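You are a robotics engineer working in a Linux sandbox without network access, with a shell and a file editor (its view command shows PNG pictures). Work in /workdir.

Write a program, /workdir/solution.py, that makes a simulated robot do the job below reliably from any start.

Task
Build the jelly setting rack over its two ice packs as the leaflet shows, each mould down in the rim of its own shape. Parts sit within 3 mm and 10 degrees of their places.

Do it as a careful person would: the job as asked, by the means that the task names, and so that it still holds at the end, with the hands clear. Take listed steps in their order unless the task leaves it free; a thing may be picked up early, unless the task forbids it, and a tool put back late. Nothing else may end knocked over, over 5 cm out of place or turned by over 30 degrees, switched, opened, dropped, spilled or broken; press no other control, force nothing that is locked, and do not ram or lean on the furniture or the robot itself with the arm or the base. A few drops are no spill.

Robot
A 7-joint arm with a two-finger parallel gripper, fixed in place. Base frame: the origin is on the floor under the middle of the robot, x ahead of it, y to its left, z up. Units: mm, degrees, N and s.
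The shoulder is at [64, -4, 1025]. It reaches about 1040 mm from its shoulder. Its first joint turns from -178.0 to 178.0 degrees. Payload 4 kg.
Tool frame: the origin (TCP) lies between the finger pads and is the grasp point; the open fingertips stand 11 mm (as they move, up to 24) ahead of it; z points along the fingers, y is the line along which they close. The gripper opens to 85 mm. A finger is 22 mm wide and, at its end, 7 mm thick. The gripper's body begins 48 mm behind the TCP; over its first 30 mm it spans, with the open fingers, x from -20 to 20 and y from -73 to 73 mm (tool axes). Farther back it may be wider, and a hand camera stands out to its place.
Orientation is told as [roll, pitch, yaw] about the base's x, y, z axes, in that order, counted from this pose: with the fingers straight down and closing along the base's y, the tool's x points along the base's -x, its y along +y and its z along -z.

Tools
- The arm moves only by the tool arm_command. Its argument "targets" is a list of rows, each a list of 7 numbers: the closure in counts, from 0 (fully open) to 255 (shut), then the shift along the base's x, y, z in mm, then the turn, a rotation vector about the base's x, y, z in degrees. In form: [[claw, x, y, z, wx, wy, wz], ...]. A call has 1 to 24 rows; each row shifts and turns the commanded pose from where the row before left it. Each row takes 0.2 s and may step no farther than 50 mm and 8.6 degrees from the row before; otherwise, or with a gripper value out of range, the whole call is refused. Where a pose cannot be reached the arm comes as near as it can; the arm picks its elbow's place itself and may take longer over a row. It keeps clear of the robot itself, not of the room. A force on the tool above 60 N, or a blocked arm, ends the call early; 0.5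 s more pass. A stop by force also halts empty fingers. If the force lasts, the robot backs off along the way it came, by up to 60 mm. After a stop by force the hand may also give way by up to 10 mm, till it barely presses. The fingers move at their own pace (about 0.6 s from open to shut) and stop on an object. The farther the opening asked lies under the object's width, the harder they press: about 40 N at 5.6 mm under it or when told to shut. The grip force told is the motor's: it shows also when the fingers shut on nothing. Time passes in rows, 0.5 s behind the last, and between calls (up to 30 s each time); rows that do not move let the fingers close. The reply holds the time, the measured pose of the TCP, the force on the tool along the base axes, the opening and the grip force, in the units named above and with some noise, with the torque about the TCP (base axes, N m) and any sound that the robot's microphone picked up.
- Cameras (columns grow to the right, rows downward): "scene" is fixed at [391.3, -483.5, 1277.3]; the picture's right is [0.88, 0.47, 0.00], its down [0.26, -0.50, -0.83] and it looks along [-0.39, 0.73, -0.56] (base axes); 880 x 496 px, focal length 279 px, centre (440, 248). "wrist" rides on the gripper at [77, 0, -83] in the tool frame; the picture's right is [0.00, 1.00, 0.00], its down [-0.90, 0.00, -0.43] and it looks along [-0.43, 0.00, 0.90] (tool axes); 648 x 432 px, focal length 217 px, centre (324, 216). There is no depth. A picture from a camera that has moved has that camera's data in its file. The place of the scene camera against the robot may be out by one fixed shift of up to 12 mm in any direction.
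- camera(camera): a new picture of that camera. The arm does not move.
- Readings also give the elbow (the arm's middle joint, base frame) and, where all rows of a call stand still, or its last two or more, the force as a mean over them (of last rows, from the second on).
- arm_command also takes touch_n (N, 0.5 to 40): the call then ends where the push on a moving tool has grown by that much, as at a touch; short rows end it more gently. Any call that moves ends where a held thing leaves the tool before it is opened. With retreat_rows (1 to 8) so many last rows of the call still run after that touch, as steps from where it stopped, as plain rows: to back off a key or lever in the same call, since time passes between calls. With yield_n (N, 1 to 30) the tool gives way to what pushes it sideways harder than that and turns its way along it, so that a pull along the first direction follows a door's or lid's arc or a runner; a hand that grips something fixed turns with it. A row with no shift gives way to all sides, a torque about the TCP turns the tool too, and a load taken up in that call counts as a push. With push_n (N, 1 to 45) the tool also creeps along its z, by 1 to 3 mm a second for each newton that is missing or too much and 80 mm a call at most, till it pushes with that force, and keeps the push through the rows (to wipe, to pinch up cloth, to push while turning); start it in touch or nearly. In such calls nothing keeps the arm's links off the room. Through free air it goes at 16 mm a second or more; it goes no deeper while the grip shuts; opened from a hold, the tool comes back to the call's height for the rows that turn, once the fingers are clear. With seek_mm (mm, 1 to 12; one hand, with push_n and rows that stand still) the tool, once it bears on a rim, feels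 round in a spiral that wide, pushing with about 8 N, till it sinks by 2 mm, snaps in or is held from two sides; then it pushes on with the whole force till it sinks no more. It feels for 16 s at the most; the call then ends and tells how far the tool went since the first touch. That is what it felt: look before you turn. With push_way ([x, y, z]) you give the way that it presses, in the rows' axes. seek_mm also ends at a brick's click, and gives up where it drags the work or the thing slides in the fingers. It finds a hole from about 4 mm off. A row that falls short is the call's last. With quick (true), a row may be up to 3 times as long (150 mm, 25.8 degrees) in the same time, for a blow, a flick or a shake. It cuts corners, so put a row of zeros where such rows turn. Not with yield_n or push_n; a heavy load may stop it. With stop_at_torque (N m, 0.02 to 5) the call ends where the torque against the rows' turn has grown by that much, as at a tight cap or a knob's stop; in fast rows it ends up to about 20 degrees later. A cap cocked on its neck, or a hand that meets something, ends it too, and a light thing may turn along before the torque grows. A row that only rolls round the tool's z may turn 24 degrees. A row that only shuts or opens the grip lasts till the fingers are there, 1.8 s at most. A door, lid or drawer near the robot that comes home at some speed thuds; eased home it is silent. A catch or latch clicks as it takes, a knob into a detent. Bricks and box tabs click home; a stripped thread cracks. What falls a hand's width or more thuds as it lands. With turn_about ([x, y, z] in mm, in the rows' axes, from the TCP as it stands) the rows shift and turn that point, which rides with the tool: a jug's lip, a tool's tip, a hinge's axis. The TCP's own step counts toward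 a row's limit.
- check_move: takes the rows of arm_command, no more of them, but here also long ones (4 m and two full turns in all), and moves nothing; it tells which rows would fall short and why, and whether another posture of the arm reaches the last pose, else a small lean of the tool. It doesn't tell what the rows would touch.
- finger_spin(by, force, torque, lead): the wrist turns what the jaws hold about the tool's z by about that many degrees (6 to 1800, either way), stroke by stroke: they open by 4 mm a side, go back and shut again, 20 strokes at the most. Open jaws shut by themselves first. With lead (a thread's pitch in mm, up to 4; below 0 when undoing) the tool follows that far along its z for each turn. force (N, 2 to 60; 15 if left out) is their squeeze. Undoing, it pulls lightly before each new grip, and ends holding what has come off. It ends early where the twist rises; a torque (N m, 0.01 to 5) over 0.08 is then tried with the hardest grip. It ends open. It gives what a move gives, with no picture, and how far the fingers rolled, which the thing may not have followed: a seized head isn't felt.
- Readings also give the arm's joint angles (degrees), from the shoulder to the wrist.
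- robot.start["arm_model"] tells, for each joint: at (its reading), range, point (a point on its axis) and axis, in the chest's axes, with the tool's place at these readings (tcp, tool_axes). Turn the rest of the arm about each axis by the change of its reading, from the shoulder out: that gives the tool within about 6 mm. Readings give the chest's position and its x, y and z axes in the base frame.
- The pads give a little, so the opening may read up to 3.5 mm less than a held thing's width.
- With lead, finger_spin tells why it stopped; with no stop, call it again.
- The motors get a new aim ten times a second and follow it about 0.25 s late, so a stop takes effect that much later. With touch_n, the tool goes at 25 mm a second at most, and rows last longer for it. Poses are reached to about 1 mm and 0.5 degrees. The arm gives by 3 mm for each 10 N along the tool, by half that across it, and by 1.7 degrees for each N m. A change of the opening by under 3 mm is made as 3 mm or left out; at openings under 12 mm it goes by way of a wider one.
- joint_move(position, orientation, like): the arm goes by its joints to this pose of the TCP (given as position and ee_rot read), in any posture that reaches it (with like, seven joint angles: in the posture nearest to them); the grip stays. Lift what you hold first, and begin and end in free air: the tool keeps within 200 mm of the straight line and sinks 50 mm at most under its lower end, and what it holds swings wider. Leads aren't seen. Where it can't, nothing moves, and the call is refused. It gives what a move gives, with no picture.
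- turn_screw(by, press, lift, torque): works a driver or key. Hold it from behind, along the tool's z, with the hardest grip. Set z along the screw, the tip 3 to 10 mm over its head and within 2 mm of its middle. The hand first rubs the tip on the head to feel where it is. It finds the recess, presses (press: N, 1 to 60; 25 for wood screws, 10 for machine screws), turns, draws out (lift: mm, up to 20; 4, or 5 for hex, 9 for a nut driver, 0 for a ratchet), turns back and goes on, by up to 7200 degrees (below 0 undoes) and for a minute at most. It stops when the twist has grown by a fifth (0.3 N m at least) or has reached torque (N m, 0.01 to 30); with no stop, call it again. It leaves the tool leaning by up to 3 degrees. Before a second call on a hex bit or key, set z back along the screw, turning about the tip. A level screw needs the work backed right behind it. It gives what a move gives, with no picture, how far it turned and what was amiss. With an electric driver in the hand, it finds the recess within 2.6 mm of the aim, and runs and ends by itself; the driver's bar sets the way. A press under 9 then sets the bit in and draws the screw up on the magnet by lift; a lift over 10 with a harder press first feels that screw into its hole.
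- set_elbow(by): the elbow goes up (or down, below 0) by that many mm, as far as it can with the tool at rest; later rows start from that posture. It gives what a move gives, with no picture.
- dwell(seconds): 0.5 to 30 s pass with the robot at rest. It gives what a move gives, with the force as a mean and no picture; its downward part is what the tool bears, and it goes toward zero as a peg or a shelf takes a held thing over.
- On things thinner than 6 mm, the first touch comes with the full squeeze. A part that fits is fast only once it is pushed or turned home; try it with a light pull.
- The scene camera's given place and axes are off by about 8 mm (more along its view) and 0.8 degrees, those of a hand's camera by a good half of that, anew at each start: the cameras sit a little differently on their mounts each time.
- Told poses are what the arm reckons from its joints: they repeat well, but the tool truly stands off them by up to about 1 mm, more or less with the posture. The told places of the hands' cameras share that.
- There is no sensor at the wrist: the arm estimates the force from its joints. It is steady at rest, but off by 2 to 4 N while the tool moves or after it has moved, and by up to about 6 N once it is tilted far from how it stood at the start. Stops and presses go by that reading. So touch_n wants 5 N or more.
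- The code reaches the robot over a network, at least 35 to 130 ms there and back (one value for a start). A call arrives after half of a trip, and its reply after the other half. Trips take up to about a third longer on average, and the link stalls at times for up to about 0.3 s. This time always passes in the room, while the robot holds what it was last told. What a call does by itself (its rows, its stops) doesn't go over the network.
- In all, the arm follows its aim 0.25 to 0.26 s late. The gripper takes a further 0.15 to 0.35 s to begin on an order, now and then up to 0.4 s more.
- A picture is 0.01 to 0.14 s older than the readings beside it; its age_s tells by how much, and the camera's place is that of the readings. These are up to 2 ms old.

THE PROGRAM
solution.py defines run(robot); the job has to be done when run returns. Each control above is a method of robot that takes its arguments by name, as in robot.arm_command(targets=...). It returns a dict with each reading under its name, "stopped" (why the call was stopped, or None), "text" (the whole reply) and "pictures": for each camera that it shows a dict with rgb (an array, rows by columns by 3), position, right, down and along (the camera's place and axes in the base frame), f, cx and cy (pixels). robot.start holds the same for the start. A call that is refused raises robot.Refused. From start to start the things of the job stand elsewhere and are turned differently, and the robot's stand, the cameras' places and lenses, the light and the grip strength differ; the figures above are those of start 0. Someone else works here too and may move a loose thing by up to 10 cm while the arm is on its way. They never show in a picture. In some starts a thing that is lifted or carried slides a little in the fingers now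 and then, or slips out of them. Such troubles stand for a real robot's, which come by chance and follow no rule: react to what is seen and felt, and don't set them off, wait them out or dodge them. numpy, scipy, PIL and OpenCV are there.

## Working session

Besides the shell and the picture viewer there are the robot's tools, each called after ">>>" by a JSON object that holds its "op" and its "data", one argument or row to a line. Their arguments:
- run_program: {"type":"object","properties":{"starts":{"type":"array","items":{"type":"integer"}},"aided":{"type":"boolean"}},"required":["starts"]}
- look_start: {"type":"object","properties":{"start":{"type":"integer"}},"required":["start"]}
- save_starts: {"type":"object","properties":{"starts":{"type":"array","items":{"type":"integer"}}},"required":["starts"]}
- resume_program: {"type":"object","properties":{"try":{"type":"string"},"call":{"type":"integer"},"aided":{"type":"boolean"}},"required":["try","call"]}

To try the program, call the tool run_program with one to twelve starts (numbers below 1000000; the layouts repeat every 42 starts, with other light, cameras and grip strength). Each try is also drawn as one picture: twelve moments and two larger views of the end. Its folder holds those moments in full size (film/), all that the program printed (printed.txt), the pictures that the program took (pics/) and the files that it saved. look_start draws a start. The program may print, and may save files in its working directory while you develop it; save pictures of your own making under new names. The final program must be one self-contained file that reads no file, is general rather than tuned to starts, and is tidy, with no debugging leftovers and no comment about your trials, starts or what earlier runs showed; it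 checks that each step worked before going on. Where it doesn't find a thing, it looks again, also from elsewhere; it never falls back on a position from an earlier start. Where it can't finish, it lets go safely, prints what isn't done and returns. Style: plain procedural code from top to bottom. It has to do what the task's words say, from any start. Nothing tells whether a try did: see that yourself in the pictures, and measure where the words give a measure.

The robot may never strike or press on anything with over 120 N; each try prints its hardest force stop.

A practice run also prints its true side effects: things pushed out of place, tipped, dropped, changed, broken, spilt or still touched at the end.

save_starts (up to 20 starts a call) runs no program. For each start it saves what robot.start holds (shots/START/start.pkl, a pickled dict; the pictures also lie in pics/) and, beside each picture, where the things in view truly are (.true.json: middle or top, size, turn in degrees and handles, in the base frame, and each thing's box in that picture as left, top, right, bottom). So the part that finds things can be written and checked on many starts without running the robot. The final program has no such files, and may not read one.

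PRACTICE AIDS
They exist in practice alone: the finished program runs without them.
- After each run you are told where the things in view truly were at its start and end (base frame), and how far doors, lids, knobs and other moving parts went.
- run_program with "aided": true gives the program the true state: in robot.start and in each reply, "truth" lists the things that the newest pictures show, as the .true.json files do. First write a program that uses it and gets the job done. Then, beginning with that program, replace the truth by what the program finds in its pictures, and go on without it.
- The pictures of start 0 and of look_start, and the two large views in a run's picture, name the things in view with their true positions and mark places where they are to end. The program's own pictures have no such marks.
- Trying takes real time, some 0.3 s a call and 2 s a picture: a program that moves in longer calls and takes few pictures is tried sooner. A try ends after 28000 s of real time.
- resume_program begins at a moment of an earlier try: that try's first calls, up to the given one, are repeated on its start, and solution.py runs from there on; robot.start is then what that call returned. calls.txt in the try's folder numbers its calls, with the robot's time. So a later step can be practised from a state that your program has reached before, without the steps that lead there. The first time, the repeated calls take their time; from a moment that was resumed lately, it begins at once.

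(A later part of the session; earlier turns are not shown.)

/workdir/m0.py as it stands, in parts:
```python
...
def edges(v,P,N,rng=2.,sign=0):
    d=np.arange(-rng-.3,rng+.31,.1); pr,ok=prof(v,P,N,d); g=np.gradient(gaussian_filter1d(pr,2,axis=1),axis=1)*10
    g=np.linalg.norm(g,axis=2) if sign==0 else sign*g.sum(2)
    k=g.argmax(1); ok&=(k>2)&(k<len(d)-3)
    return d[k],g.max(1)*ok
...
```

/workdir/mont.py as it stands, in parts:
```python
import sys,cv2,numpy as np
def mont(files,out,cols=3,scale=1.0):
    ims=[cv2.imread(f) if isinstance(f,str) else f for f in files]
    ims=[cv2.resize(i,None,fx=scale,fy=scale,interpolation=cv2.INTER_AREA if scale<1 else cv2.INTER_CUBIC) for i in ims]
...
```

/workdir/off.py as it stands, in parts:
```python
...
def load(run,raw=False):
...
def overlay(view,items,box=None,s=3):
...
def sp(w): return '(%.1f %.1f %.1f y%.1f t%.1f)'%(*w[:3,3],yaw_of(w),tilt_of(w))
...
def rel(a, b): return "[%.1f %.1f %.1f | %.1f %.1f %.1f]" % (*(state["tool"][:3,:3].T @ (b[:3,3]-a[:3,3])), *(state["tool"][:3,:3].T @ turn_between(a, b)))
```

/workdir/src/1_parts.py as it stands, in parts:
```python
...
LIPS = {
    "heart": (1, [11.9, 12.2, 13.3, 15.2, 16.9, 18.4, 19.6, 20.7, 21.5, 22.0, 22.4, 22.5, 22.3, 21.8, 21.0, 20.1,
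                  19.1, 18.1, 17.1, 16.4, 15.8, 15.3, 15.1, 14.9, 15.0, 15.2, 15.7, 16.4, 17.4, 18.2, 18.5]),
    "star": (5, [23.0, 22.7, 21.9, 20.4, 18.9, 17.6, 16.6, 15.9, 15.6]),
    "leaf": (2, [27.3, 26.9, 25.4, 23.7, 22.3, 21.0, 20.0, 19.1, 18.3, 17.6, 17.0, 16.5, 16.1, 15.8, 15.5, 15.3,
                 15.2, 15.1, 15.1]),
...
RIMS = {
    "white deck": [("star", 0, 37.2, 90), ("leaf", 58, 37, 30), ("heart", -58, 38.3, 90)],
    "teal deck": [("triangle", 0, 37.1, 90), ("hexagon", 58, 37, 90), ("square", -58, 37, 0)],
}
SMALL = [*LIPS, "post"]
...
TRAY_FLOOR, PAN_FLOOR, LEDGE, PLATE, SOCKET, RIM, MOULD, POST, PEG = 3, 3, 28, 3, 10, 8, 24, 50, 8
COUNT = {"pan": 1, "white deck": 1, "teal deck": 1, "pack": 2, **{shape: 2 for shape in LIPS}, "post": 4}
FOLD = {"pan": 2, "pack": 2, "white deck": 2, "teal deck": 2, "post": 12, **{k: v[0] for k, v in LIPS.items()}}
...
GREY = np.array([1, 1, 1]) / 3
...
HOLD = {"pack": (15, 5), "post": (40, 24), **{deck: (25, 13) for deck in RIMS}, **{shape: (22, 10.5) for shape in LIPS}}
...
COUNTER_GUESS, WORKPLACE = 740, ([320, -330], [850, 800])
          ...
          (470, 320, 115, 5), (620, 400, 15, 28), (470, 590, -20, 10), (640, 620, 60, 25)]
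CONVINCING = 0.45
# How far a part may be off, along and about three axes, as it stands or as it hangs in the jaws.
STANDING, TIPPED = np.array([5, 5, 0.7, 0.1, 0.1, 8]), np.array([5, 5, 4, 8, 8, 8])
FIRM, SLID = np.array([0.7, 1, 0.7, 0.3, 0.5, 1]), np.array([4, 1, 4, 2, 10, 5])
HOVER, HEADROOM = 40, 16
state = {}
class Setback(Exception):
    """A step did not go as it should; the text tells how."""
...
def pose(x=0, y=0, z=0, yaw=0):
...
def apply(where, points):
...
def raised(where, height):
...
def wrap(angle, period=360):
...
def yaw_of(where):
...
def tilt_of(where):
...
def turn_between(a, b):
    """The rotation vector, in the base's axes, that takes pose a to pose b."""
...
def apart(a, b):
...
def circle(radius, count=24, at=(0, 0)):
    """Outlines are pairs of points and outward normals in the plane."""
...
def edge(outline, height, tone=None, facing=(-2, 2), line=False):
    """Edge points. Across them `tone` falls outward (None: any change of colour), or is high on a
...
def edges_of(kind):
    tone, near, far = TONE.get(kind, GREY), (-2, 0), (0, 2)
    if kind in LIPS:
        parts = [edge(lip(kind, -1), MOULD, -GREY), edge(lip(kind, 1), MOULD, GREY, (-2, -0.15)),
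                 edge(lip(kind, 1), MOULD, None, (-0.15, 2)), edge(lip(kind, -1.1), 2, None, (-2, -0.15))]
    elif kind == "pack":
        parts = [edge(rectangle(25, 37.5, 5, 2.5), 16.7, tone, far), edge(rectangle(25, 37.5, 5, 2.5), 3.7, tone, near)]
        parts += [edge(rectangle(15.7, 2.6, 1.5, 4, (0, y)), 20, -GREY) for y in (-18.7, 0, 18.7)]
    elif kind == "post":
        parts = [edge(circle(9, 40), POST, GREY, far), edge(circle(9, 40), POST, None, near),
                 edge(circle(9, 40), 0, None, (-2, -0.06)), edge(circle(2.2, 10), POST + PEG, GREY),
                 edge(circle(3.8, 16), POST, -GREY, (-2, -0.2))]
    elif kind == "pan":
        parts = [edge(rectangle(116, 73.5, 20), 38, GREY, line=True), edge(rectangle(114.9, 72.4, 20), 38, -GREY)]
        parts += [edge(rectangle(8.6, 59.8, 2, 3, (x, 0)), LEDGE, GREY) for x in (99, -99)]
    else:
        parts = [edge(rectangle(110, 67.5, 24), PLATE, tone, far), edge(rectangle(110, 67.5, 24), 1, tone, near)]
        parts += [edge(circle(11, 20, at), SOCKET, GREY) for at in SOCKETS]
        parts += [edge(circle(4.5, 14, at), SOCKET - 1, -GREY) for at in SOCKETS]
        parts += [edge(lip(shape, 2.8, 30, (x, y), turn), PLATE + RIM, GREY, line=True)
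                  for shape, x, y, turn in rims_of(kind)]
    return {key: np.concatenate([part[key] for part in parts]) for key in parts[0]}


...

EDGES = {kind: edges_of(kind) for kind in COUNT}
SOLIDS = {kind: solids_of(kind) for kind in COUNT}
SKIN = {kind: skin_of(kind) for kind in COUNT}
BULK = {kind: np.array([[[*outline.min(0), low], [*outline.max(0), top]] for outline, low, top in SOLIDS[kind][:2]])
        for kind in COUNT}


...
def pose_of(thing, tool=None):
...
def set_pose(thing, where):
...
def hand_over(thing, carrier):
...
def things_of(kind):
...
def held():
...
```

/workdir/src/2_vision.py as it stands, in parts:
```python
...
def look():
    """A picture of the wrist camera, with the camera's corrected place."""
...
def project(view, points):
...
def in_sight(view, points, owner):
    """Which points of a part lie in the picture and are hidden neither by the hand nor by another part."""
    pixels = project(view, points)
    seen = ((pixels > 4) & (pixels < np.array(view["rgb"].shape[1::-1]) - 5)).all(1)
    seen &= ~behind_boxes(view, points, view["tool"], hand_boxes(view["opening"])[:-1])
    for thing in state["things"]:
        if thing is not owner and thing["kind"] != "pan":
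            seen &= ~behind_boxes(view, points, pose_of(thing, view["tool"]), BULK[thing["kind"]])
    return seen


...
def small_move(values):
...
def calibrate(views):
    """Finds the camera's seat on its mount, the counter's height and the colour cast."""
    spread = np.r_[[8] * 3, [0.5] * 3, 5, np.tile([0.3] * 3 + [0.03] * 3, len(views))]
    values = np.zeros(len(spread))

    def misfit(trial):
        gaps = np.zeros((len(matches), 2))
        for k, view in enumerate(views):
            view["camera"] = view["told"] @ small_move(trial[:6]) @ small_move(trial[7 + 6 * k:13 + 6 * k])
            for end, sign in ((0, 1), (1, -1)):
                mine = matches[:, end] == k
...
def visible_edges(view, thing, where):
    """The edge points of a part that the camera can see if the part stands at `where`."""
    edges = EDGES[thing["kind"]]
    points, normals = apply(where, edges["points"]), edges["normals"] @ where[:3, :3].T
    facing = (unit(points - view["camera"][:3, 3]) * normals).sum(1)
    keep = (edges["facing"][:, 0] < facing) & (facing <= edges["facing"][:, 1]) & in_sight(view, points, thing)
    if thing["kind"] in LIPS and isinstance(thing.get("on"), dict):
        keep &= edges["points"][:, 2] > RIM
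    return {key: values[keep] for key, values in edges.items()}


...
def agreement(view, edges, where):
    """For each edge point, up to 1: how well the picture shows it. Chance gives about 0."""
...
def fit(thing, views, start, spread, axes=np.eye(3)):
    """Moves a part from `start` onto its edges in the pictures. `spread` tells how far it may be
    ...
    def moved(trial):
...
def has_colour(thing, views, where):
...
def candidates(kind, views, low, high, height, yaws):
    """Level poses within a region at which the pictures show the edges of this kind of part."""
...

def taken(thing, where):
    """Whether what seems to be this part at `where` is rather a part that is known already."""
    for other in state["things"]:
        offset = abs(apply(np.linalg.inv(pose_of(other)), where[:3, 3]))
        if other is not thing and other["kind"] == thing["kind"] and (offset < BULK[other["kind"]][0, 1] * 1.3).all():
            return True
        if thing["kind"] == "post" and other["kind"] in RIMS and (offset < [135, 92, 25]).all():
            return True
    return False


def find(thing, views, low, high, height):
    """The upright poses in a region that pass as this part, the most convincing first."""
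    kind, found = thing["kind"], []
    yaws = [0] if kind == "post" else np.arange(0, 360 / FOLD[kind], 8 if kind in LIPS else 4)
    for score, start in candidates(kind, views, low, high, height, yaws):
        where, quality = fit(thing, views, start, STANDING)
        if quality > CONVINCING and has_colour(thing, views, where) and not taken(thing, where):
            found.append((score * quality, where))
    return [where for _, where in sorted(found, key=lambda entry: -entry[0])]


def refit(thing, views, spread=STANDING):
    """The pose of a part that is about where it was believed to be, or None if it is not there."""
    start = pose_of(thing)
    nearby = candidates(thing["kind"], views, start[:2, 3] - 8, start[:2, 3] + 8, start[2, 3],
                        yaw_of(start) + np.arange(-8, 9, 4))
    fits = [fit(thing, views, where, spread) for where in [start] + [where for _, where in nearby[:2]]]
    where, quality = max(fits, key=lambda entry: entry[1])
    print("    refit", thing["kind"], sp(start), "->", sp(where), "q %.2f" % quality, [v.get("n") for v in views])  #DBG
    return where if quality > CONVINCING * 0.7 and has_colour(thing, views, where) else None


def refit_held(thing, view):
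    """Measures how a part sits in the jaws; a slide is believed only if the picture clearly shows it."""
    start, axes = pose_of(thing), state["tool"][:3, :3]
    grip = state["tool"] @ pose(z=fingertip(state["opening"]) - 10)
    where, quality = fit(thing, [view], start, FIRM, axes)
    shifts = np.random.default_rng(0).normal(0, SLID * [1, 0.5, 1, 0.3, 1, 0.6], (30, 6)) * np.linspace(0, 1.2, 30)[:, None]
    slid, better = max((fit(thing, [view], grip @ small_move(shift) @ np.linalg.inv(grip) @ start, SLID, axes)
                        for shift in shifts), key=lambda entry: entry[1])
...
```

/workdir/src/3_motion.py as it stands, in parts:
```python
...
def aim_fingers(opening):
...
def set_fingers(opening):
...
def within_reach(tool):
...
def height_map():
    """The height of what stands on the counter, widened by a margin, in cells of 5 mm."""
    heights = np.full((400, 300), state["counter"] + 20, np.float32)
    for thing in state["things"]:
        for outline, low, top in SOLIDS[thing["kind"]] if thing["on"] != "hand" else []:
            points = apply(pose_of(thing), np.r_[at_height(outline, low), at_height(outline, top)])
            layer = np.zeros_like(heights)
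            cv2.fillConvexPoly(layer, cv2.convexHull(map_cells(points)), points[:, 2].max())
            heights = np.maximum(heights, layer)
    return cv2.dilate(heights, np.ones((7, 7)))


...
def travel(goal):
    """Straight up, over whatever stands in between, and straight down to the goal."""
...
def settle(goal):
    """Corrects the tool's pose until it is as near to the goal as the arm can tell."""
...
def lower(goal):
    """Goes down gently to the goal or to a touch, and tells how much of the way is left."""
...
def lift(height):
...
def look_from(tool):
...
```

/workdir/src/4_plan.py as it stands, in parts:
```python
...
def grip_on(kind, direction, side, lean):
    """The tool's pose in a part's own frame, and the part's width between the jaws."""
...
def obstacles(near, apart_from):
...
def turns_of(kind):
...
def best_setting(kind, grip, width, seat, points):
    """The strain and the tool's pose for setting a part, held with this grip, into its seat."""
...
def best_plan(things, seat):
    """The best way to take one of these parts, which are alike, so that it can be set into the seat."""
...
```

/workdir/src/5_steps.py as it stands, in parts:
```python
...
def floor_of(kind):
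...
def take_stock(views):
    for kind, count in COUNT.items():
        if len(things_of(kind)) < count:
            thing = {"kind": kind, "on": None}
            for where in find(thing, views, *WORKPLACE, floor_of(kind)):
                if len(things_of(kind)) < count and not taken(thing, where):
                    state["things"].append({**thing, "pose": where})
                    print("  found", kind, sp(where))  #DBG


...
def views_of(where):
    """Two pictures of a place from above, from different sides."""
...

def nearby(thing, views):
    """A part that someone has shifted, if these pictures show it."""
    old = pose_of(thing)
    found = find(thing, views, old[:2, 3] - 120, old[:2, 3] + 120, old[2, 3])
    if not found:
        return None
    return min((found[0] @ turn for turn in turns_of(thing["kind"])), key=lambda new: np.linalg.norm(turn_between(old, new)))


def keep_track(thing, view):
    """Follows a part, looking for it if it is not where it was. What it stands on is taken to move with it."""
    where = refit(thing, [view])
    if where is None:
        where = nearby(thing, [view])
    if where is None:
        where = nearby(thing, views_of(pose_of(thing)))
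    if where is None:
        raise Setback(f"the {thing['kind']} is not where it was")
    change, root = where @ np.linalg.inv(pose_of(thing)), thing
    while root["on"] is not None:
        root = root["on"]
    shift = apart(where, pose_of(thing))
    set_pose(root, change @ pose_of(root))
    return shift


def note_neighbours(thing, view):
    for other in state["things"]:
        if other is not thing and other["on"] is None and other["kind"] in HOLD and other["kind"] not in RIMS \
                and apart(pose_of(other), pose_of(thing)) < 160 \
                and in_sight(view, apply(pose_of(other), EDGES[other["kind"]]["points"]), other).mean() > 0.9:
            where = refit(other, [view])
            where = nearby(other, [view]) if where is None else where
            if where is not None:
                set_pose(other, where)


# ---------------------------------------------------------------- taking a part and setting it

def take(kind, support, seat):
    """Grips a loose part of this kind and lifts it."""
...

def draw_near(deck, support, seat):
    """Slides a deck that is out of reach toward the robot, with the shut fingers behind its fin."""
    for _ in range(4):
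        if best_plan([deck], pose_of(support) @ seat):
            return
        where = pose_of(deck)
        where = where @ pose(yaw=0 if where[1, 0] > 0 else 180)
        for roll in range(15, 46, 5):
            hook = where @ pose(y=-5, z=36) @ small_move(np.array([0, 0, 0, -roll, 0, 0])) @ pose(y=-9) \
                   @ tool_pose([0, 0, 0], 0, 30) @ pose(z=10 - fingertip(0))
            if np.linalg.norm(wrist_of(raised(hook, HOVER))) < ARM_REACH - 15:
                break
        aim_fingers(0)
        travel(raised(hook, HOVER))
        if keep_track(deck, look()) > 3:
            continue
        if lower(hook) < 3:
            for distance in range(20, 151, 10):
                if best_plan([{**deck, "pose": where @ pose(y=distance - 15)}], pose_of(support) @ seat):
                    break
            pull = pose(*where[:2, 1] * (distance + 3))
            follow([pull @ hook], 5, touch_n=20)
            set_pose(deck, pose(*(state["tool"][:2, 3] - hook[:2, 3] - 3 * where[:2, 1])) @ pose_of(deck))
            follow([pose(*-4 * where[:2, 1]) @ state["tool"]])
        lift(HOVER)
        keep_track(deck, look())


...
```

View /workdir/view/a.png

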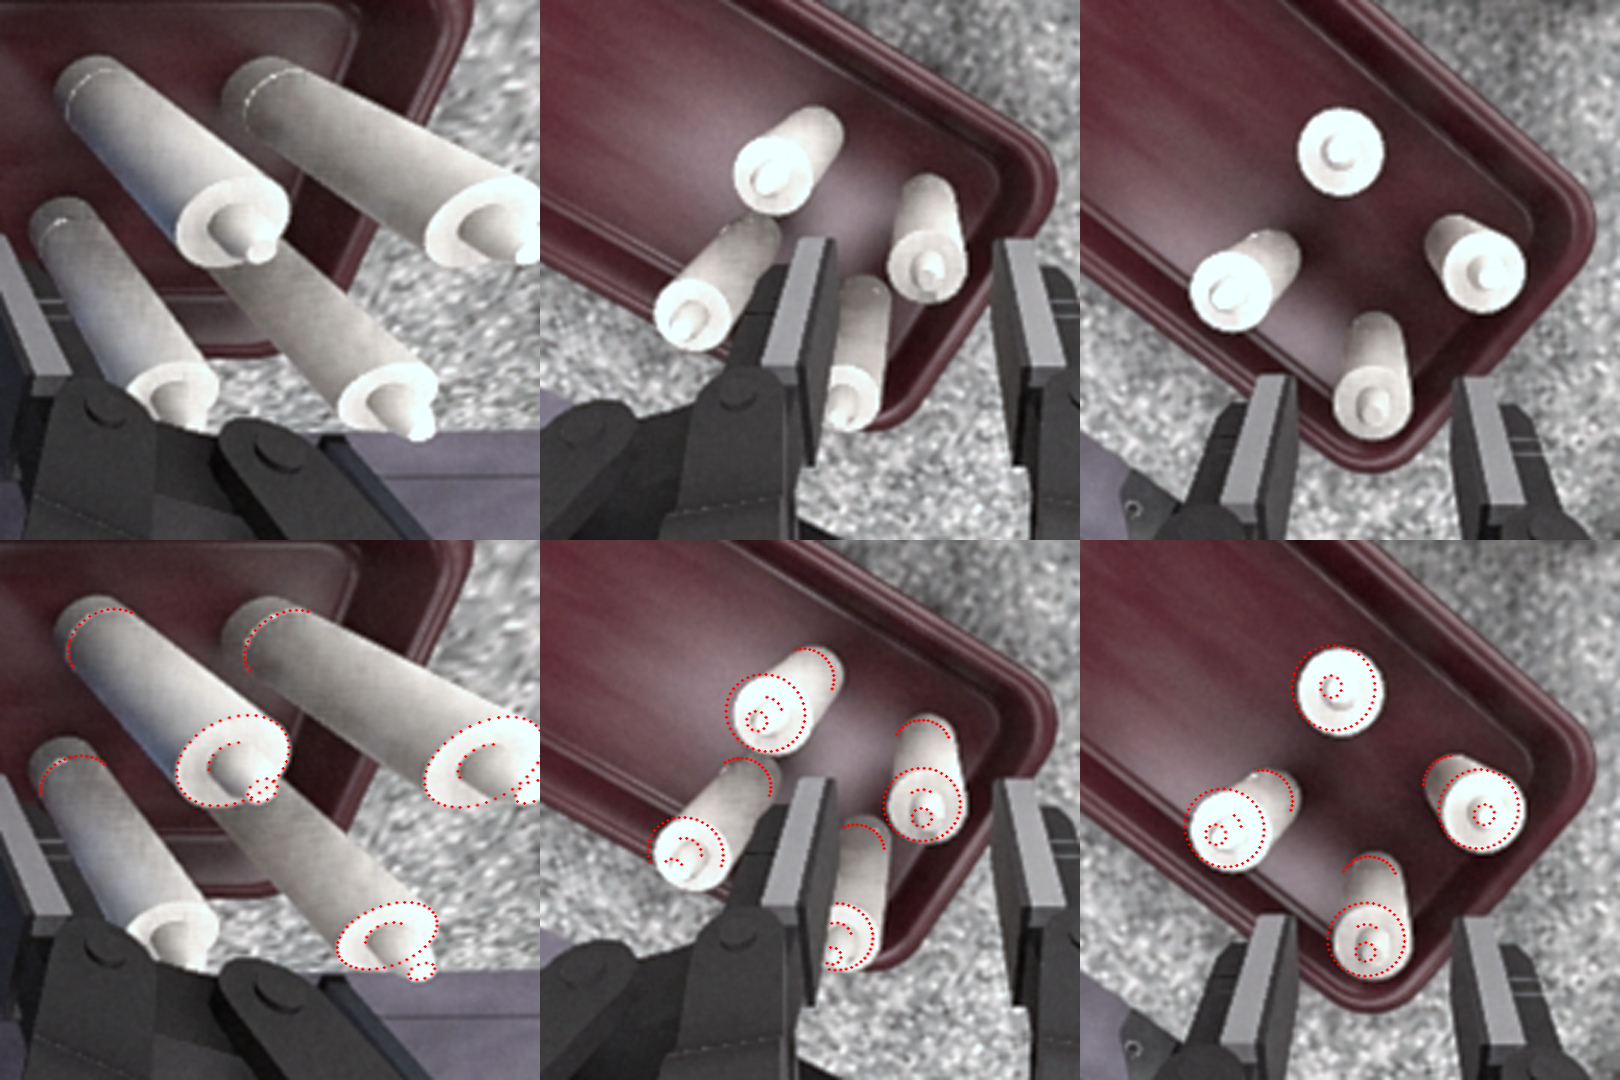

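```bash
cd /workdir && cat > t7.py <<'E'
from off import *
V=load('007_start3')
posts=[pose(508.8,215.2,753),pose(507.8,173.3,753),pose(467.8,174.3,753),pose(468.9,215.9,753)]
state['things']=[{'kind':'post','on':None,'pose':p} for p in posts]
def E(parts): return {key: np.concatenate([part[key] for part in parts]) for key in parts[0]}
far,near=(0,2),(-2,0)
for r in (8.7,9,9.3,9.6):
  EDGES['post']=E([edge(circle(r,40),POST,GREY,far),edge(circle(r,40),POST,None,near)])
  for t in state['things']:
    w=t['pose']
    for k in range(4): w,q=fit(t,[V[i] for i in (2,3,4,8,11,38,39,40)],w,np.array([5,5,5,.01,.01,.01]))
    print(r,sp(w),'top %.1f'%(w[2,3]+POST),'%.2f'%q)
import json
for s in range(20):
    for f in glob.glob(f'shots/{s}/pics/*.true.json'):
        for x in json.load(open(f))['things']:
            if 'leg' in x['name']: print(s,x['centre'],x.get('size'))
E
python3 t7.py | head -40
```

```text
8.7 (508.7 214.2 752.4 y-0.0 t0.0) top 802.4 0.59
8.7 (507.7 172.7 752.9 y-0.0 t0.0) top 802.9 0.70
8.7 (467.5 173.5 752.5 y-0.0 t0.0) top 802.5 0.61
8.7 (468.5 214.9 752.1 y-0.0 t0.0) top 802.1 0.56
9 (508.6 214.0 752.1 y-0.0 t0.0) top 802.1 0.75
9 (507.9 172.6 752.9 y-0.0 t0.0) top 802.9 0.85
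9 (467.7 174.1 753.0 y-0.0 t0.0) top 803.0 0.66
9 (468.7 214.6 752.0 y-0.0 t0.0) top 802.0 0.75
9.3 (508.8 213.6 751.9 y-0.0 t0.0) top 801.9 0.69
9.3 (508.0 172.3 753.1 y-0.0 t0.0) top 803.1 0.79
9.3 (467.8 174.1 753.1 y-0.0 t0.0) top 803.1 0.70
9.3 (468.7 214.3 751.8 y-0.0 t0.0) top 801.8 0.77
9.6 (508.8 213.6 752.0 y0.0 t0.0) top 802.0 0.74
9.6 (508.0 172.4 752.9 y0.0 t0.0) top 802.9 0.79
9.6 (467.9 173.7 753.1 y-0.0 t0.0) top 803.1 0.76
9.6 (468.6 214.3 751.6 y0.0 t0.0) top 801.6 0.79
```

```bash
cd /workdir && cat > t7.py <<'E'
from off import *
V=load('007_start3')
deck=things_of('white deck')[0]
w=pose(670.6,285.8,768,81.0); set_pose(deck,w)
ims=[]
allth=list(state['things'])
def ov(view,th,w,box,s):
    im=overlay(view,[],box,s)
    e=visible_edges(view,th,w); a=agreement(view,e,w)
    for q,g in zip(project(view,apply(w,e['points'])),a):
        cv2.circle(im,tuple(np.rint(((q-box[:2]+.5)*s-.5)*16).astype(int)),20,(0,200,0) if g>.3 else (0,0,255),-1,cv2.LINE_AA,4)
    print(len(a),a.mean())
    return im
for i in (29,42):
    state['things']=[t for t in allth if i>40 or t['kind'] not in('heart','post','leaf')]
    ww,q=fit(deck,[V[i]],w,STANDING); print(sp(ww),q)
    ims.append(ov(V[i],deck,ww,(124,32,524,432),2))
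mont(ims,'view/a.png',2,1)
for s in range(0,20,3):
    st=pickle.load(open(f'shots/{s}/start.pkl','rb')); print(s,st.get('chest position'),st['arm_model']['joints'][1] if 'joints' in st['arm_model'] else list(st['arm_model'].keys()))
E
python3 t7.py | cut -c1-250
```

```text
(670.9 285.8 767.9 y80.9 t0.0) 0.2638510428734782
258 0.26998711362885475
(674.2 286.1 767.1 y79.2 t0.1) 0.31166050324877065
101 0.19761825560131405
0 [0.0, 0.2, 1024.6] ['at', 'range', 'point', 'axis', 'slides', 'tcp', 'tool_axes']
3 [0.0, -0.1, 1025.0] ['at', 'range', 'point', 'axis', 'slides', 'tcp', 'tool_axes']
6 [0.1, -0.2, 1024.8] ['at', 'range', 'point', 'axis', 'slides', 'tcp', 'tool_axes']
9 [-0.0, -0.1, 1024.8] ['at', 'range', 'point', 'axis', 'slides', 'tcp', 'tool_axes']
12 [-0.0, 0.1, 1024.6] ['at', 'range', 'point', 'axis', 'slides', 'tcp', 'tool_axes']
15 [0.1, -0.1, 1024.8] ['at', 'range', 'point', 'axis', 'slides', 'tcp', 'tool_axes']
18 [0.1, 0.1, 1024.9] ['at', 'range', 'point', 'axis', 'slides', 'tcp', 'tool_axes']
```

View /workdir/view/a.png

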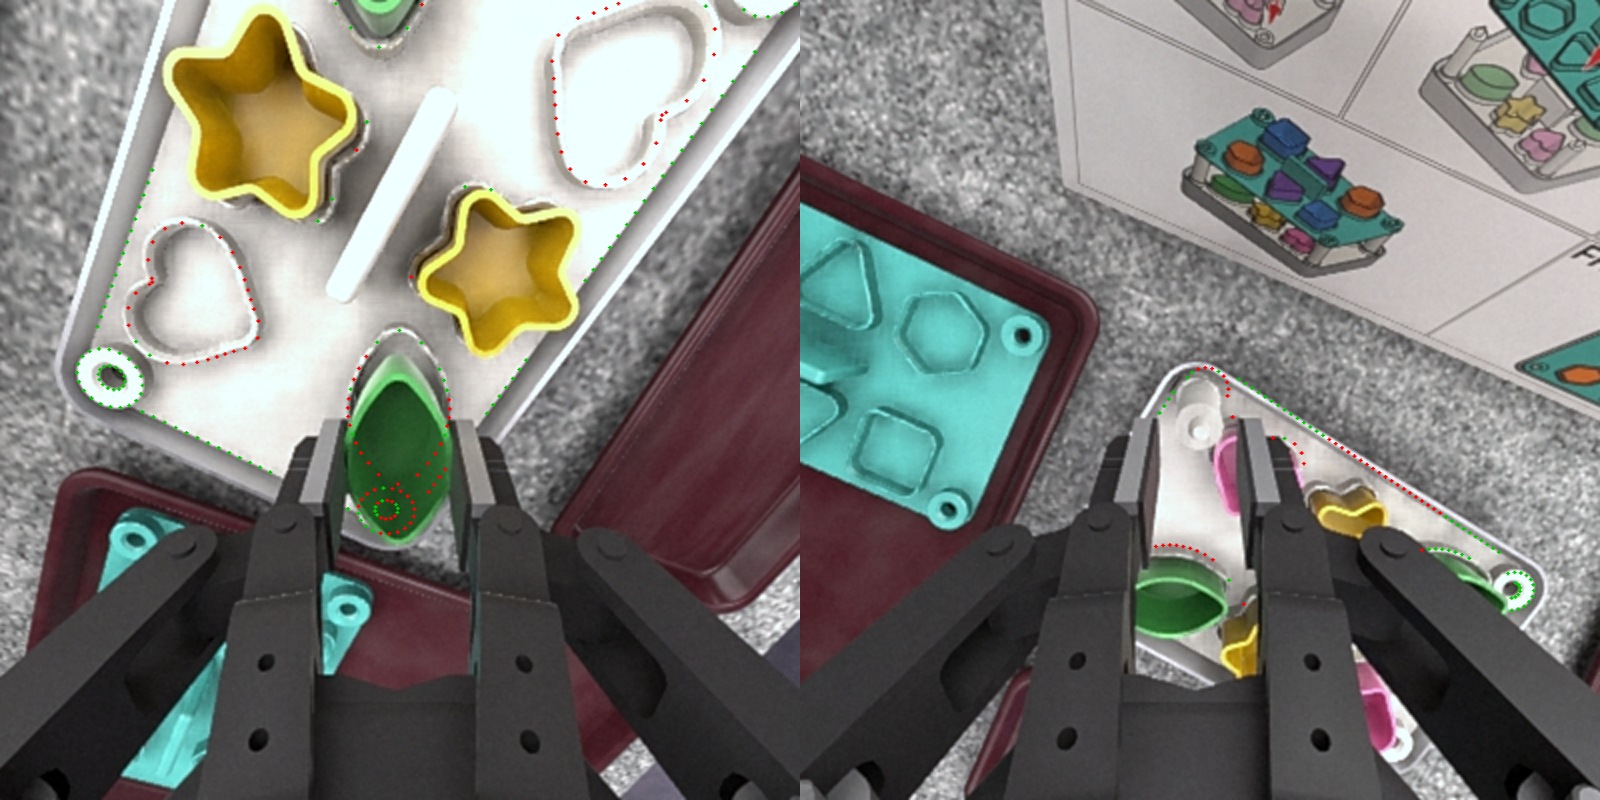

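```bash
cd /workdir && cp -r src src_v2 && python3 - <<'E'
import re
def sub(f,a,b,cnt=1):
    s=open(f).read(); assert a in s,(f,a); open(f,'w').write(s.replace(a,b,cnt))
P,V,M,L,S=['src/%s.py'%n for n in ('1_parts','2_vision','3_motion','4_plan','5_steps')]
sub(P,'''STANDING, TIPPED = np.array([5, 5, 0.7, 0.1, 0.1, 8]), np.array([5, 5, 4, 8, 8, 8])
FIRM, SLID = np.array([0.7, 1, 0.7, 0.3, 0.5, 1]), np.array([4, 1, 4, 2, 10, 5])''',
'''STANDING, TIPPED = np.array([5, 5, 0.3, 0.1, 0.1, 8]), np.array([5, 5, 1.5, 6, 6, 8])
FIRM, SLID = np.array([0.7, 1, 0.3, 0.3, 0.5, 1]), np.array([4, 1, 2, 2, 10, 5])''')
sub(P,'CONVINCING = 0.45','PLAIN, CONVINCING, FAINT = 0.6, 0.45, 0.3')
sub(P,'''edge(circle(9, 40), POST, GREY, far), edge(circle(9, 40), POST, None, near),
                 edge(circle(9, 40), 0, None, (-2, -0.06))''','''edge(circle(9.1, 40), POST, GREY, far), edge(circle(9.1, 40), POST, None, near),
                 edge(circle(9, 40), 0, None, (-2, -0.06))''')
sub(P,'''        for kind in COUNT}


def fingertip''','''        for kind in COUNT}
BULK["pan"] = np.array([[[-117, y - 1, 0], [117, y + 1, 38]] for y in (73.5, -73.5)] +
                       [[[x - 1, -74.5, 0], [x + 1, 74.5, 38]] for x in (116, -116)])


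def fingertip''')
sub(V,'if thing is not owner and thing["kind"] != "pan":','if thing is not owner:')
sub(V,'[[8] * 3, [0.5] * 3, 5, np.tile','[[8] * 3, [0.5] * 3, 1, np.tile')
sub(V,'''    """The edge points of a part that the camera can see if the part stands at `where`."""''',
'''    """The edge points of a part, and of the small parts on it, that the camera sees if it stands at `where`."""''')
sub(V,'''    return {key: values[keep] for key, values in edges.items()}
''','''    groups = [{key: values[keep] for key, values in edges.items()}]
    for load in state["things"]:
        if load["on"] is thing and load["kind"] not in RIMS:
            more = visible_edges(view, load, where @ load["pose"])
            groups.append({**more, "points": apply(load["pose"], more["points"]),
                           "normals": more["normals"] @ load["pose"][:3, :3].T})
    return {key: np.concatenate([group[key] for group in groups]) for key in edges}
''')
s=open(V).read()
s=s[:s.index('def taken(')]+'''def taken(thing, where):
    """Whether what seems to be this part at `where` is rather a part that is known already."""
    for other in state["things"]:
        offset = abs(apply(np.linalg.inv(pose_of(other)), where[:3, 3]))
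        if other is not thing and other["kind"] == thing["kind"] and (offset < BULK[other["kind"]][0, 1] * 1.3).all():
            return True
        if thing["kind"] == "post" and other["kind"] in RIMS and (offset < [135, 92, 25]).all():
            return True
    return False


def find(thing, views, low, high, height):
    """The upright poses in a region that pass as this part, each with its quality, the best first."""
    kind, found = thing["kind"], []
    yaws = [0] if kind == "post" else np.arange(0, 360 / FOLD[kind], 8 if kind in LIPS else 4)
    for score, start in candidates(kind, views, low, high, height, yaws):
        where, quality = fit(thing, views, start, STANDING)
        if quality > CONVINCING and has_colour(thing, views, where) and not taken(thing, where):
            found.append((score * quality, pose(*where[:2, 3], height, yaw_of(where)), quality))
    return [entry[1:] for entry in sorted(found, key=lambda entry: -entry[0])]


def best_of(fits):
    return max(fits, key=lambda entry: entry[1])


def refit(thing, views, spread=STANDING):
    """The pose and quality of a part that is about where it was believed to be."""
    start = pose_of(thing)
    where, quality = fit(thing, views, start, spread)
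    if quality < 0.8:
        around = candidates(thing["kind"], views, start[:2, 3] - 8, start[:2, 3] + 8, start[2, 3],
                            yaw_of(start) + np.arange(-8, 9, 4))
        where, quality = best_of([(where, quality)] + [fit(thing, views, near, spread) for _, near in around[:2]])
    print("    refit", thing["kind"], sp(start), "->", sp(where), "q %.2f" % quality, [v.get("n") for v in views])  #DBG
    return where, quality * has_colour(thing, views, where)


def refit_held(thing, view):
    """Measures how a part sits in the jaws; a slide is believed only if the picture clearly shows it."""
    start, axes = pose_of(thing), state["tool"][:3, :3]
    grip = state["tool"] @ pose(z=fingertip(state["opening"]) - 11)
    where, quality = fit(thing, [view], start, FIRM, axes)
    slid, better = where, quality
    if quality < 0.85:
        shifts = np.random.default_rng(0).normal(0, SLID * [1, 0.5, 2, 0.3, 1, 0.6], (40, 6))
        starts = [grip @ small_move(shift * k / 32) @ np.linalg.inv(grip) @ start for k, shift in enumerate(shifts)]
        fits = sorted((fit(thing, [view], near, SLID, axes) for near in starts), key=lambda entry: -entry[1])[:4]
        for _ in range(2):
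            fits = [fit(thing, [view], near, SLID, axes) for near, _ in fits]
        slid, better = best_of(fits)
    print("    held", thing["kind"], "firm", rel(start, where), "q %.2f" % quality, "slid", rel(start, slid), "q %.2f" % better, view.get("n"))  #DBG
    if better > quality + 0.08:
        where, quality = slid, better
    if quality < FAINT:
        raise Setback(f"the {thing['kind']} does not show between the fingers as it should")
    set_pose(thing, where)
'''
open(V,'w').write(s)
sub(M,'state["counter"] + 20, np.float32','state["counter"] + TRAY_FLOOR + MOULD, np.float32')
sub(S,'for where in find(thing, views, *WORKPLACE, floor_of(kind)):','for where, _ in find(thing, views, *WORKPLACE, floor_of(kind)):')
s=open(S).read()
a,b=s.index('def nearby('),s.index('def draw_near(')
s=s[:a]+'''def nearby(thing, views):
    """The pose and quality of a part that someone may have shifted."""
    old = pose_of(thing)
    for where, quality in find(thing, views, old[:2, 3] - 120, old[:2, 3] + 120, old[2, 3]):
        twins = [where @ turn for turn in turns_of(thing["kind"])]
        print("    nearby", thing["kind"], sp(old), "->", sp(where), "q %.2f" % quality)  #DBG
        return min(twins, key=lambda new: np.linalg.norm(turn_between(old, new))), quality
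    return old, 0


def locate(thing, views):
    found = refit(thing, views)
    return found if found[1] > PLAIN else best_of([found, nearby(thing, views)])


def slide_to(thing, where):
    """Books a level move of a part. If it is a long one, what the part stands on has moved with it."""
    old = pose_of(thing)
    turn = 0 if thing["kind"] == "post" else turn_between(old, where)[2]
    change = pose(*where[:2, 3], 0, turn) @ pose(*-old[:2, 3])
    while thing["on"] is not None and (apart(old, where) > 6 or thing["kind"] == "teal deck"):
        thing = thing["on"]
    set_pose(thing, change @ pose_of(thing))
    return apart(old, where)


def keep_track(thing, view):
    """Follows a part, looking for it if it is not where it was, and tells how far it has moved."""
    where, quality = locate(thing, [view])
    if quality < FAINT:
        where, quality = locate(thing, views_of(pose_of(thing)))
    if quality < FAINT:
        raise Setback(f"the {thing['kind']} is not where it was")
    return slide_to(thing, where)


def note_neighbours(thing, view):
    for other in state["things"]:
        if other is not thing and other["on"] is None and other["kind"] in [*SMALL, "pack"] \\
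                and apart(pose_of(other), pose_of(thing)) < 160 \\
                and in_sight(view, apply(pose_of(other), EDGES[other["kind"]]["points"]), other).mean() > 0.9:
            where, quality = locate(other, [view])
            if quality > PLAIN and apart(where, pose_of(other)) > 3:
                slide_to(other, where)


# ---------------------------------------------------------------- taking a part and setting it

def take(kind, support, seat):
    """Grips a loose part of this kind and lifts it."""
    loose, thing, shift = [thing for thing in things_of(kind) if thing["on"] is None], None, np.inf
    for _ in range(8):
        plan = thing and best_plan([thing], pose_of(support) @ seat) or best_plan(loose, pose_of(support) @ seat)
        if plan is None:
            raise Setback(f"no grip suits the {kind}")
        thing, hover = plan["thing"], raised(plan["tool"], HOVER)
        if shift < 3 and apart(state["tool"], hover) < 6 and np.linalg.norm(turn_between(state["tool"], hover)) < 8:
            break
        print("  plan", kind, "cost %.1f width %.1f open %.1f" % (plan["cost"], plan["width"], plan["opening"]))  #DBG
        aim_fingers(plan["opening"])
        travel(hover)
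        view = look()
        shift = keep_track(thing, view)
        note_neighbours(thing, view)
    else:
        raise Setback(f"the {kind} does not come to rest")
    aim_fingers(plan["opening"])
    settle(raised(plan["tool"], BULK[kind][:, 1, 2].max() - HOLD[kind][1] + 6))
    left = lower(plan["tool"])
    if left > 3:
        raise Setback(f"the fingers came down on something at the {kind}")
    set_fingers(0)
    print("    gripped left %.1f width %.1f" % (left, state["opening"]))  #DBG
    if abs(state["opening"] - plan["width"]) > 4:
        raise Setback(f"the jaws missed the {kind}")
    state["width"] = state["opening"]
    hand_over(thing, "hand")
    lift(HOVER)
    return thing


def setting_for(thing, support, seat):
    where = pose_of(support) @ seat
    cost, tool = best_setting(thing["kind"], np.linalg.inv(thing["pose"]), state["width"], where, obstacles(where, thing))
    if cost == np.inf:
        raise Setback(f"the {thing['kind']} can't be set down as it is held")
    return tool


def put(thing, support, seat):
    """Sets the held part into its seat, lets go and checks it."""
    kind = thing["kind"]
    clear = 24 if kind == "pack" else 17
    if kind in RIMS:
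        aside = raised(setting_for(thing, support, seat), 35)
        aside[:2, 3] -= pose_of(support)[:2, 1] * np.sign(pose_of(support)[0, 1]) * 135
        view = look_from(within_reach(aside))
        refit_held(thing, view)
        keep_track(support, view)
    for _ in range(6):
        goal = setting_for(thing, support, seat)
        travel(raised(goal, clear))
        view = look()
        refit_held(thing, view)
        if kind not in RIMS:
            keep_track(support, view)
        goal = setting_for(thing, support, seat)
        if apart(state["tool"], goal) > 5 or np.linalg.norm(turn_between(state["tool"], goal)) > 5:
            continue
        settle(raised(goal, 13))
        left = lower(raised(goal, -1.5)) - 1.5
        print("    lowered left %.1f" % left, (state["tool"][:3, 3] - goal[:3, 3]).round(1), turn_between(goal, state["tool"]).round(1))  #DBG
        if left < 3:
            break
        lift(clear)
    else:
        raise Setback(f"the {kind} does not go down into its place")
    let_go()
    if not seated(thing, support, seat, [look()]) and not seated(thing, support, seat, views_of(pose_of(thing))):
        raise Setback(f"the {kind} does not sit in its place")


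def let_go():
    hand_over(held(), None)
    set_fingers(state["opening"] + 5.5)
    lift(HOVER + 10)


def seated(thing, support, seat, views):
    """Whether the pictures show a part in its seat. If so, it is booked as sitting there."""
    kind = thing["kind"]
    below, sureness = refit(support, views)
    if sureness > CONVINCING:
        slide_to(support, below)
    where, quality = refit(thing, views, TIPPED)
    off = np.linalg.inv(pose_of(support) @ seat) @ where
    turn = 0 if kind == "post" else wrap(yaw_of(off), 360 / FOLD[kind])
    print("  CHECK", kind, off[:3, 3].round(1), "turn %.1f tilt %.1f q %.2f" % (turn, tilt_of(off), quality))  #DBG
    if quality < FAINT or np.linalg.norm(off[:2, 3]) > 2.3 or off[2, 3] > 2.5 or abs(turn) > 7 or tilt_of(off) > 6:
        return False
    where = refit(thing, views)[0]
    off = np.linalg.inv(pose_of(support) @ seat) @ where
    thing.update(on=support, pose=seat @ pose(*off[:2, 3], 0, yaw_of(off)))
    return True


def recover():
    lift(HOVER)
    look()
    views_of(state["tool"] @ pose(z=80))
    raise Setback("no recovery yet")


def fit_part(kind, support, seat):
    for _ in range(5):
        try:
            print("STEP", kind, sp(pose_of(support) @ seat))  #DBG
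            return put(take(kind, support, seat), support, seat)
        except Setback as setback:
            print(f"Trying again: {setback}.")
            recover()
    raise Setback(f"the {kind} could not be put in its place")


'''+s[b:]
open(S,'w').write(s)
E
cat > t7.py <<'E'
from off import *
V=load('007_start3')
deck=things_of('white deck')[0]
allth=list(state['things'])
for i in (29,30,33,37,41,42):
    state['things']=[t for t in allth if t['kind']!='post' or t['on'] is not None]
    if i<35: state['things']=[t for t in state['things'] if t['kind'] not in('heart','leaf')]
    state['tool']=V[i]['tool']
    refit(deck,[V[i]])
# in-hand
state['things']=[]
for kind,d,lean,ids in (('leaf',90,5,(25,26,29,30)),('heart',135,10,(33,)),('heart',-135,10,(33,)),('post',0,15,(41,))):
  for side in (1,-1):
    for i in ids:
        v=V[i]; state.update(tool=v['tool'],opening=v['opening'])
        g,w=grip_on(kind,d,side,lean)
        th={'kind':kind,'on':'hand','pose':np.linalg.inv(g)}; state['things']=[th]
        t=time.time()
        try: refit_held(th,v)
        except Setback as e: print(e)
    if kind!='heart': break
print(time.time()-t)
E
python3 t7.py
```

```text
    refit white deck (670.9 285.7 767.1 y81.0 t0.0) -> (671.0 285.5 767.6 y80.9 t0.1) q 0.59 [None]
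    refit white deck (670.9 285.7 767.1 y81.0 t0.0) -> (670.9 285.7 767.5 y80.9 t0.0) q 0.58 [None]
    refit white deck (670.9 285.7 767.1 y81.0 t0.0) -> (670.6 285.1 767.1 y80.9 t0.0) q 0.67 [None]
    refit white deck (670.9 285.7 767.1 y81.0 t0.0) -> (671.2 285.3 767.7 y81.1 t0.0) q 0.91 [None]
    refit white deck (670.9 285.7 767.1 y81.0 t0.0) -> (670.5 284.5 767.4 y81.2 t0.0) q 0.54 [None]
    refit white deck (670.9 285.7 767.1 y81.0 t0.0) -> (671.0 285.1 767.2 y81.2 t0.0) q 0.70 [None]
    held leaf firm [-0.4 -0.2 -0.1 | 0.1 -0.2 0.7] q 0.49 slid [-9.4 0.5 2.1 | -0.3 -18.8 -5.0] q 0.79 None
    held leaf firm [-0.5 -0.3 -0.2 | 0.0 -0.1 0.6] q 0.59 slid [-10.4 1.0 -0.5 | -2.4 -24.2 -5.0] q 0.79 None
    held leaf firm [0.4 -0.4 0.4 | 0.0 0.3 -0.5] q 0.64 slid [-8.5 0.9 1.3 | -2.1 -15.7 -2.3] q 0.74 None
    held leaf firm [0.1 -0.6 0.4 | 0.1 0.4 -0.5] q 0.59 slid [1.4 -1.8 -2.4 | 1.2 0.4 1.9] q 0.77 None
    held heart firm [-0.1 -0.5 0.0 | 0.0 0.0 0.1] q 0.07 slid [-1.4 -1.3 4.1 | 0.6 -8.4 6.2] q 0.41 None
    held heart firm [-0.3 0.3 0.3 | 0.0 0.4 0.7] q 0.38 slid [-2.6 0.4 -0.4 | -1.8 -3.6 2.6] q 0.68 None
    held heart firm [0.1 -0.2 -0.0 | -0.0 -0.2 0.8] q 0.23 slid [-1.5 -0.9 1.2 | 3.5 9.5 6.5] q 0.34 None
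    held heart firm [0.3 0.4 -0.1 | -0.0 0.4 -0.4] q 0.19 slid [5.1 1.7 0.8 | -3.0 11.0 -1.3] q 0.34 None
    held post firm [-0.5 -0.5 -0.0 | 0.0 -0.2 0.1] q 0.36 slid [-7.0 -1.0 10.9 | 0.1 1.1 1.7] q 0.59 None
0.22697234153747559
```

```bash
cd /workdir && cat >> off.py <<'E'
def ov(view,th,w,box,s):
    im=overlay(view,[],box,s)
    e=visible_edges(view,th,w); a=agreement(view,e,w)
    for q,g in zip(project(view,apply(w,e['points'])),a):
        cv2.circle(im,tuple(np.rint(((q-box[:2]+.5)*s-.5)*16).astype(int)),24,(255,100,0) if g>.4 else (0,0,255),-1,cv2.LINE_AA,4)
    return im
E
cat > t7.py <<'E'
from off import *
V=load('007_start3')
ims=[]
for kind,d,lean,side,i in (('leaf',90,5,1,25),('leaf',90,5,1,29),('heart',135,10,-1,33),('post',0,15,1,41)):
        v=V[i]; state.update(tool=v['tool'],opening=v['opening'])
        g,w=grip_on(kind,d,side,lean)
        th={'kind':kind,'on':'hand','pose':np.linalg.inv(g)}; state['things']=[th]
        box=(284,195,364,320) if kind!='post' else (284,175,364,300)
        a=ov(v,th,pose_of(th),box,4.5)
        refit_held(th,v)
        ims.append(np.vstack([a,ov(v,th,pose_of(th),box,4.5)]))
mont(ims,'view/a.png',4,1)
E
python3 t7.py
```

```text
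    held leaf firm [-0.4 -0.2 -0.1 | 0.1 -0.2 0.7] q 0.49 slid [-9.4 0.5 2.1 | -0.3 -18.8 -5.0] q 0.79 None
    held leaf firm [0.4 -0.4 0.4 | 0.0 0.3 -0.5] q 0.64 slid [-8.5 0.9 1.3 | -2.1 -15.7 -2.3] q 0.74 None
    held heart firm [-0.3 0.3 0.3 | 0.0 0.4 0.7] q 0.38 slid [-2.6 0.4 -0.4 | -1.8 -3.6 2.6] q 0.68 None
    held post firm [-0.5 -0.5 -0.0 | 0.0 -0.2 0.1] q 0.36 slid [-7.0 -1.0 10.9 | 0.1 1.1 1.7] q 0.59 None
```

View /workdir/view/a.png

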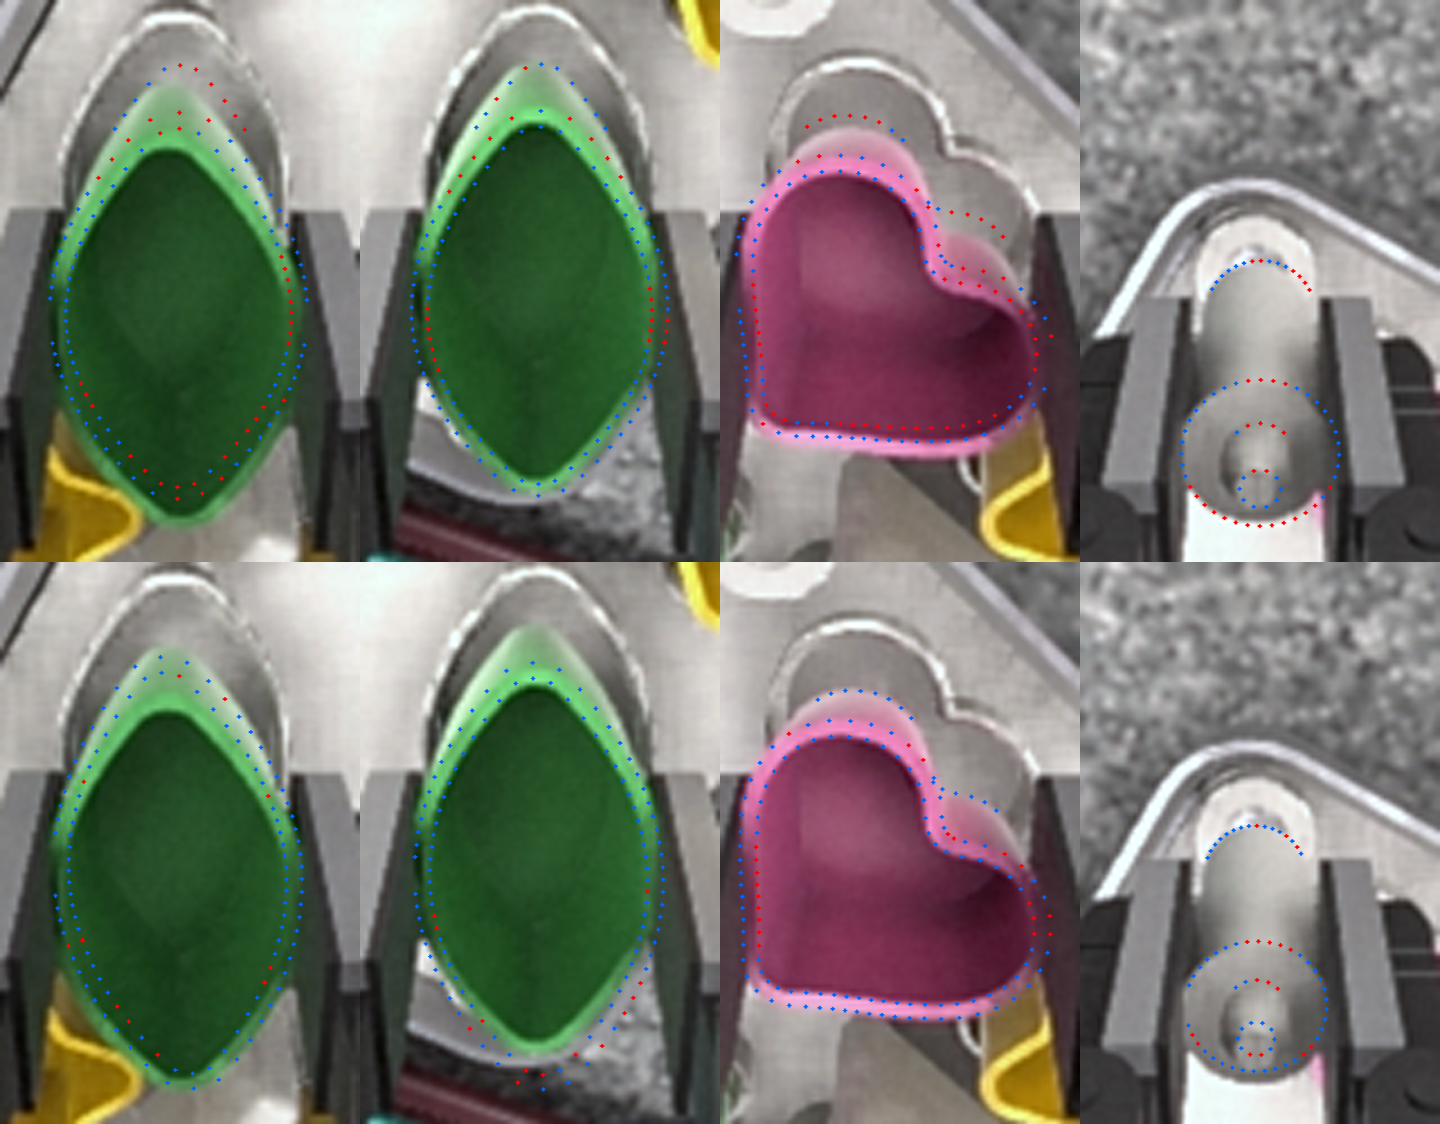

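```bash
cd /workdir && python3 -c "
import json,glob
T=json.load(open(glob.glob('shots/3/pics/*wrist.true.json')[0]))
print(T.keys()); print(T['things'][:2])
"; sed -n '/def edge_strength/,/def fit/p' src/2_vision.py | head -5; cat t3.py
```

```text
dict_keys(['time_s', 'things'])
[{'name': 'ice pan', 'centre': [671.0, 285.0, 759.0], 'size': [234.0, 149.0, 38.0], 'yaw': -99.0, 'tilt': 0, 'foot_top_z': [740.0, 778.0], 'box': [353, 224, 478, 295]}, {'name': 'flat ice pack', 'centre': [493.0, 363.0, 753.0], 'size': [50.0, 75.0, 20.0], 'yaw': -91.0, 'tilt': 0, 'foot_top_z': [743.0, 763.0], 'box': [448, 162, 490, 203]}]
def edge_strength(view, edges, where, offsets):
    """Where the edge points fall in the picture, the way across them, and how much the picture
    looks like such an edge at these offsets (pixels) along that way."""
    points, normals = apply(where, edges["points"]), edges["normals"] @ where[:3, :3].T
    pixels = project(view, points)
from off import *
L=pickle.load(open('runs/005_start6/log.pkl','rb'))
state['mount']=small_move(np.array([-.5,2.6,1.9,.09,.17,-.53])); state['counter']=740
ims=[]
for kind,i0,c in (('leaf',7,(592.3,-113,743)),('heart',17,(528,40,743)),('post',27,(464.7,215.1,753)),('pack',32,(449,288.1,743)),('white deck',37,(441.1,604.6,743))):
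    vs=[oldview(L[i0+k]) for k in range(5)]
    th={'kind':kind}
    w=find(th,vs[:1],np.array(c[:2])-10,np.array(c[:2])+10,c[2])
    print(kind,[sp(x) for x in w])
    if not w: continue
    w=w[0]
    for k,v in enumerate(vs):
        st=w if k!=3 else v['tool']@np.linalg.inv(vs[2]['tool'])@w
        f,q=fit(th,[v],st,np.array([3,3,3,5,5,5.]))
        print('  ',k,sp(st),sp(f),'q%.2f'%q, turn_between(st,f))
        if k in(0,3): ims.append(overlay(v,[(th,f)],(124,100,524,400) if 'deck' not in kind else (0,0,648,432),1.6 if 'deck' not in kind else 1))
mont(ims,'view/a.png',3,0.85)
```

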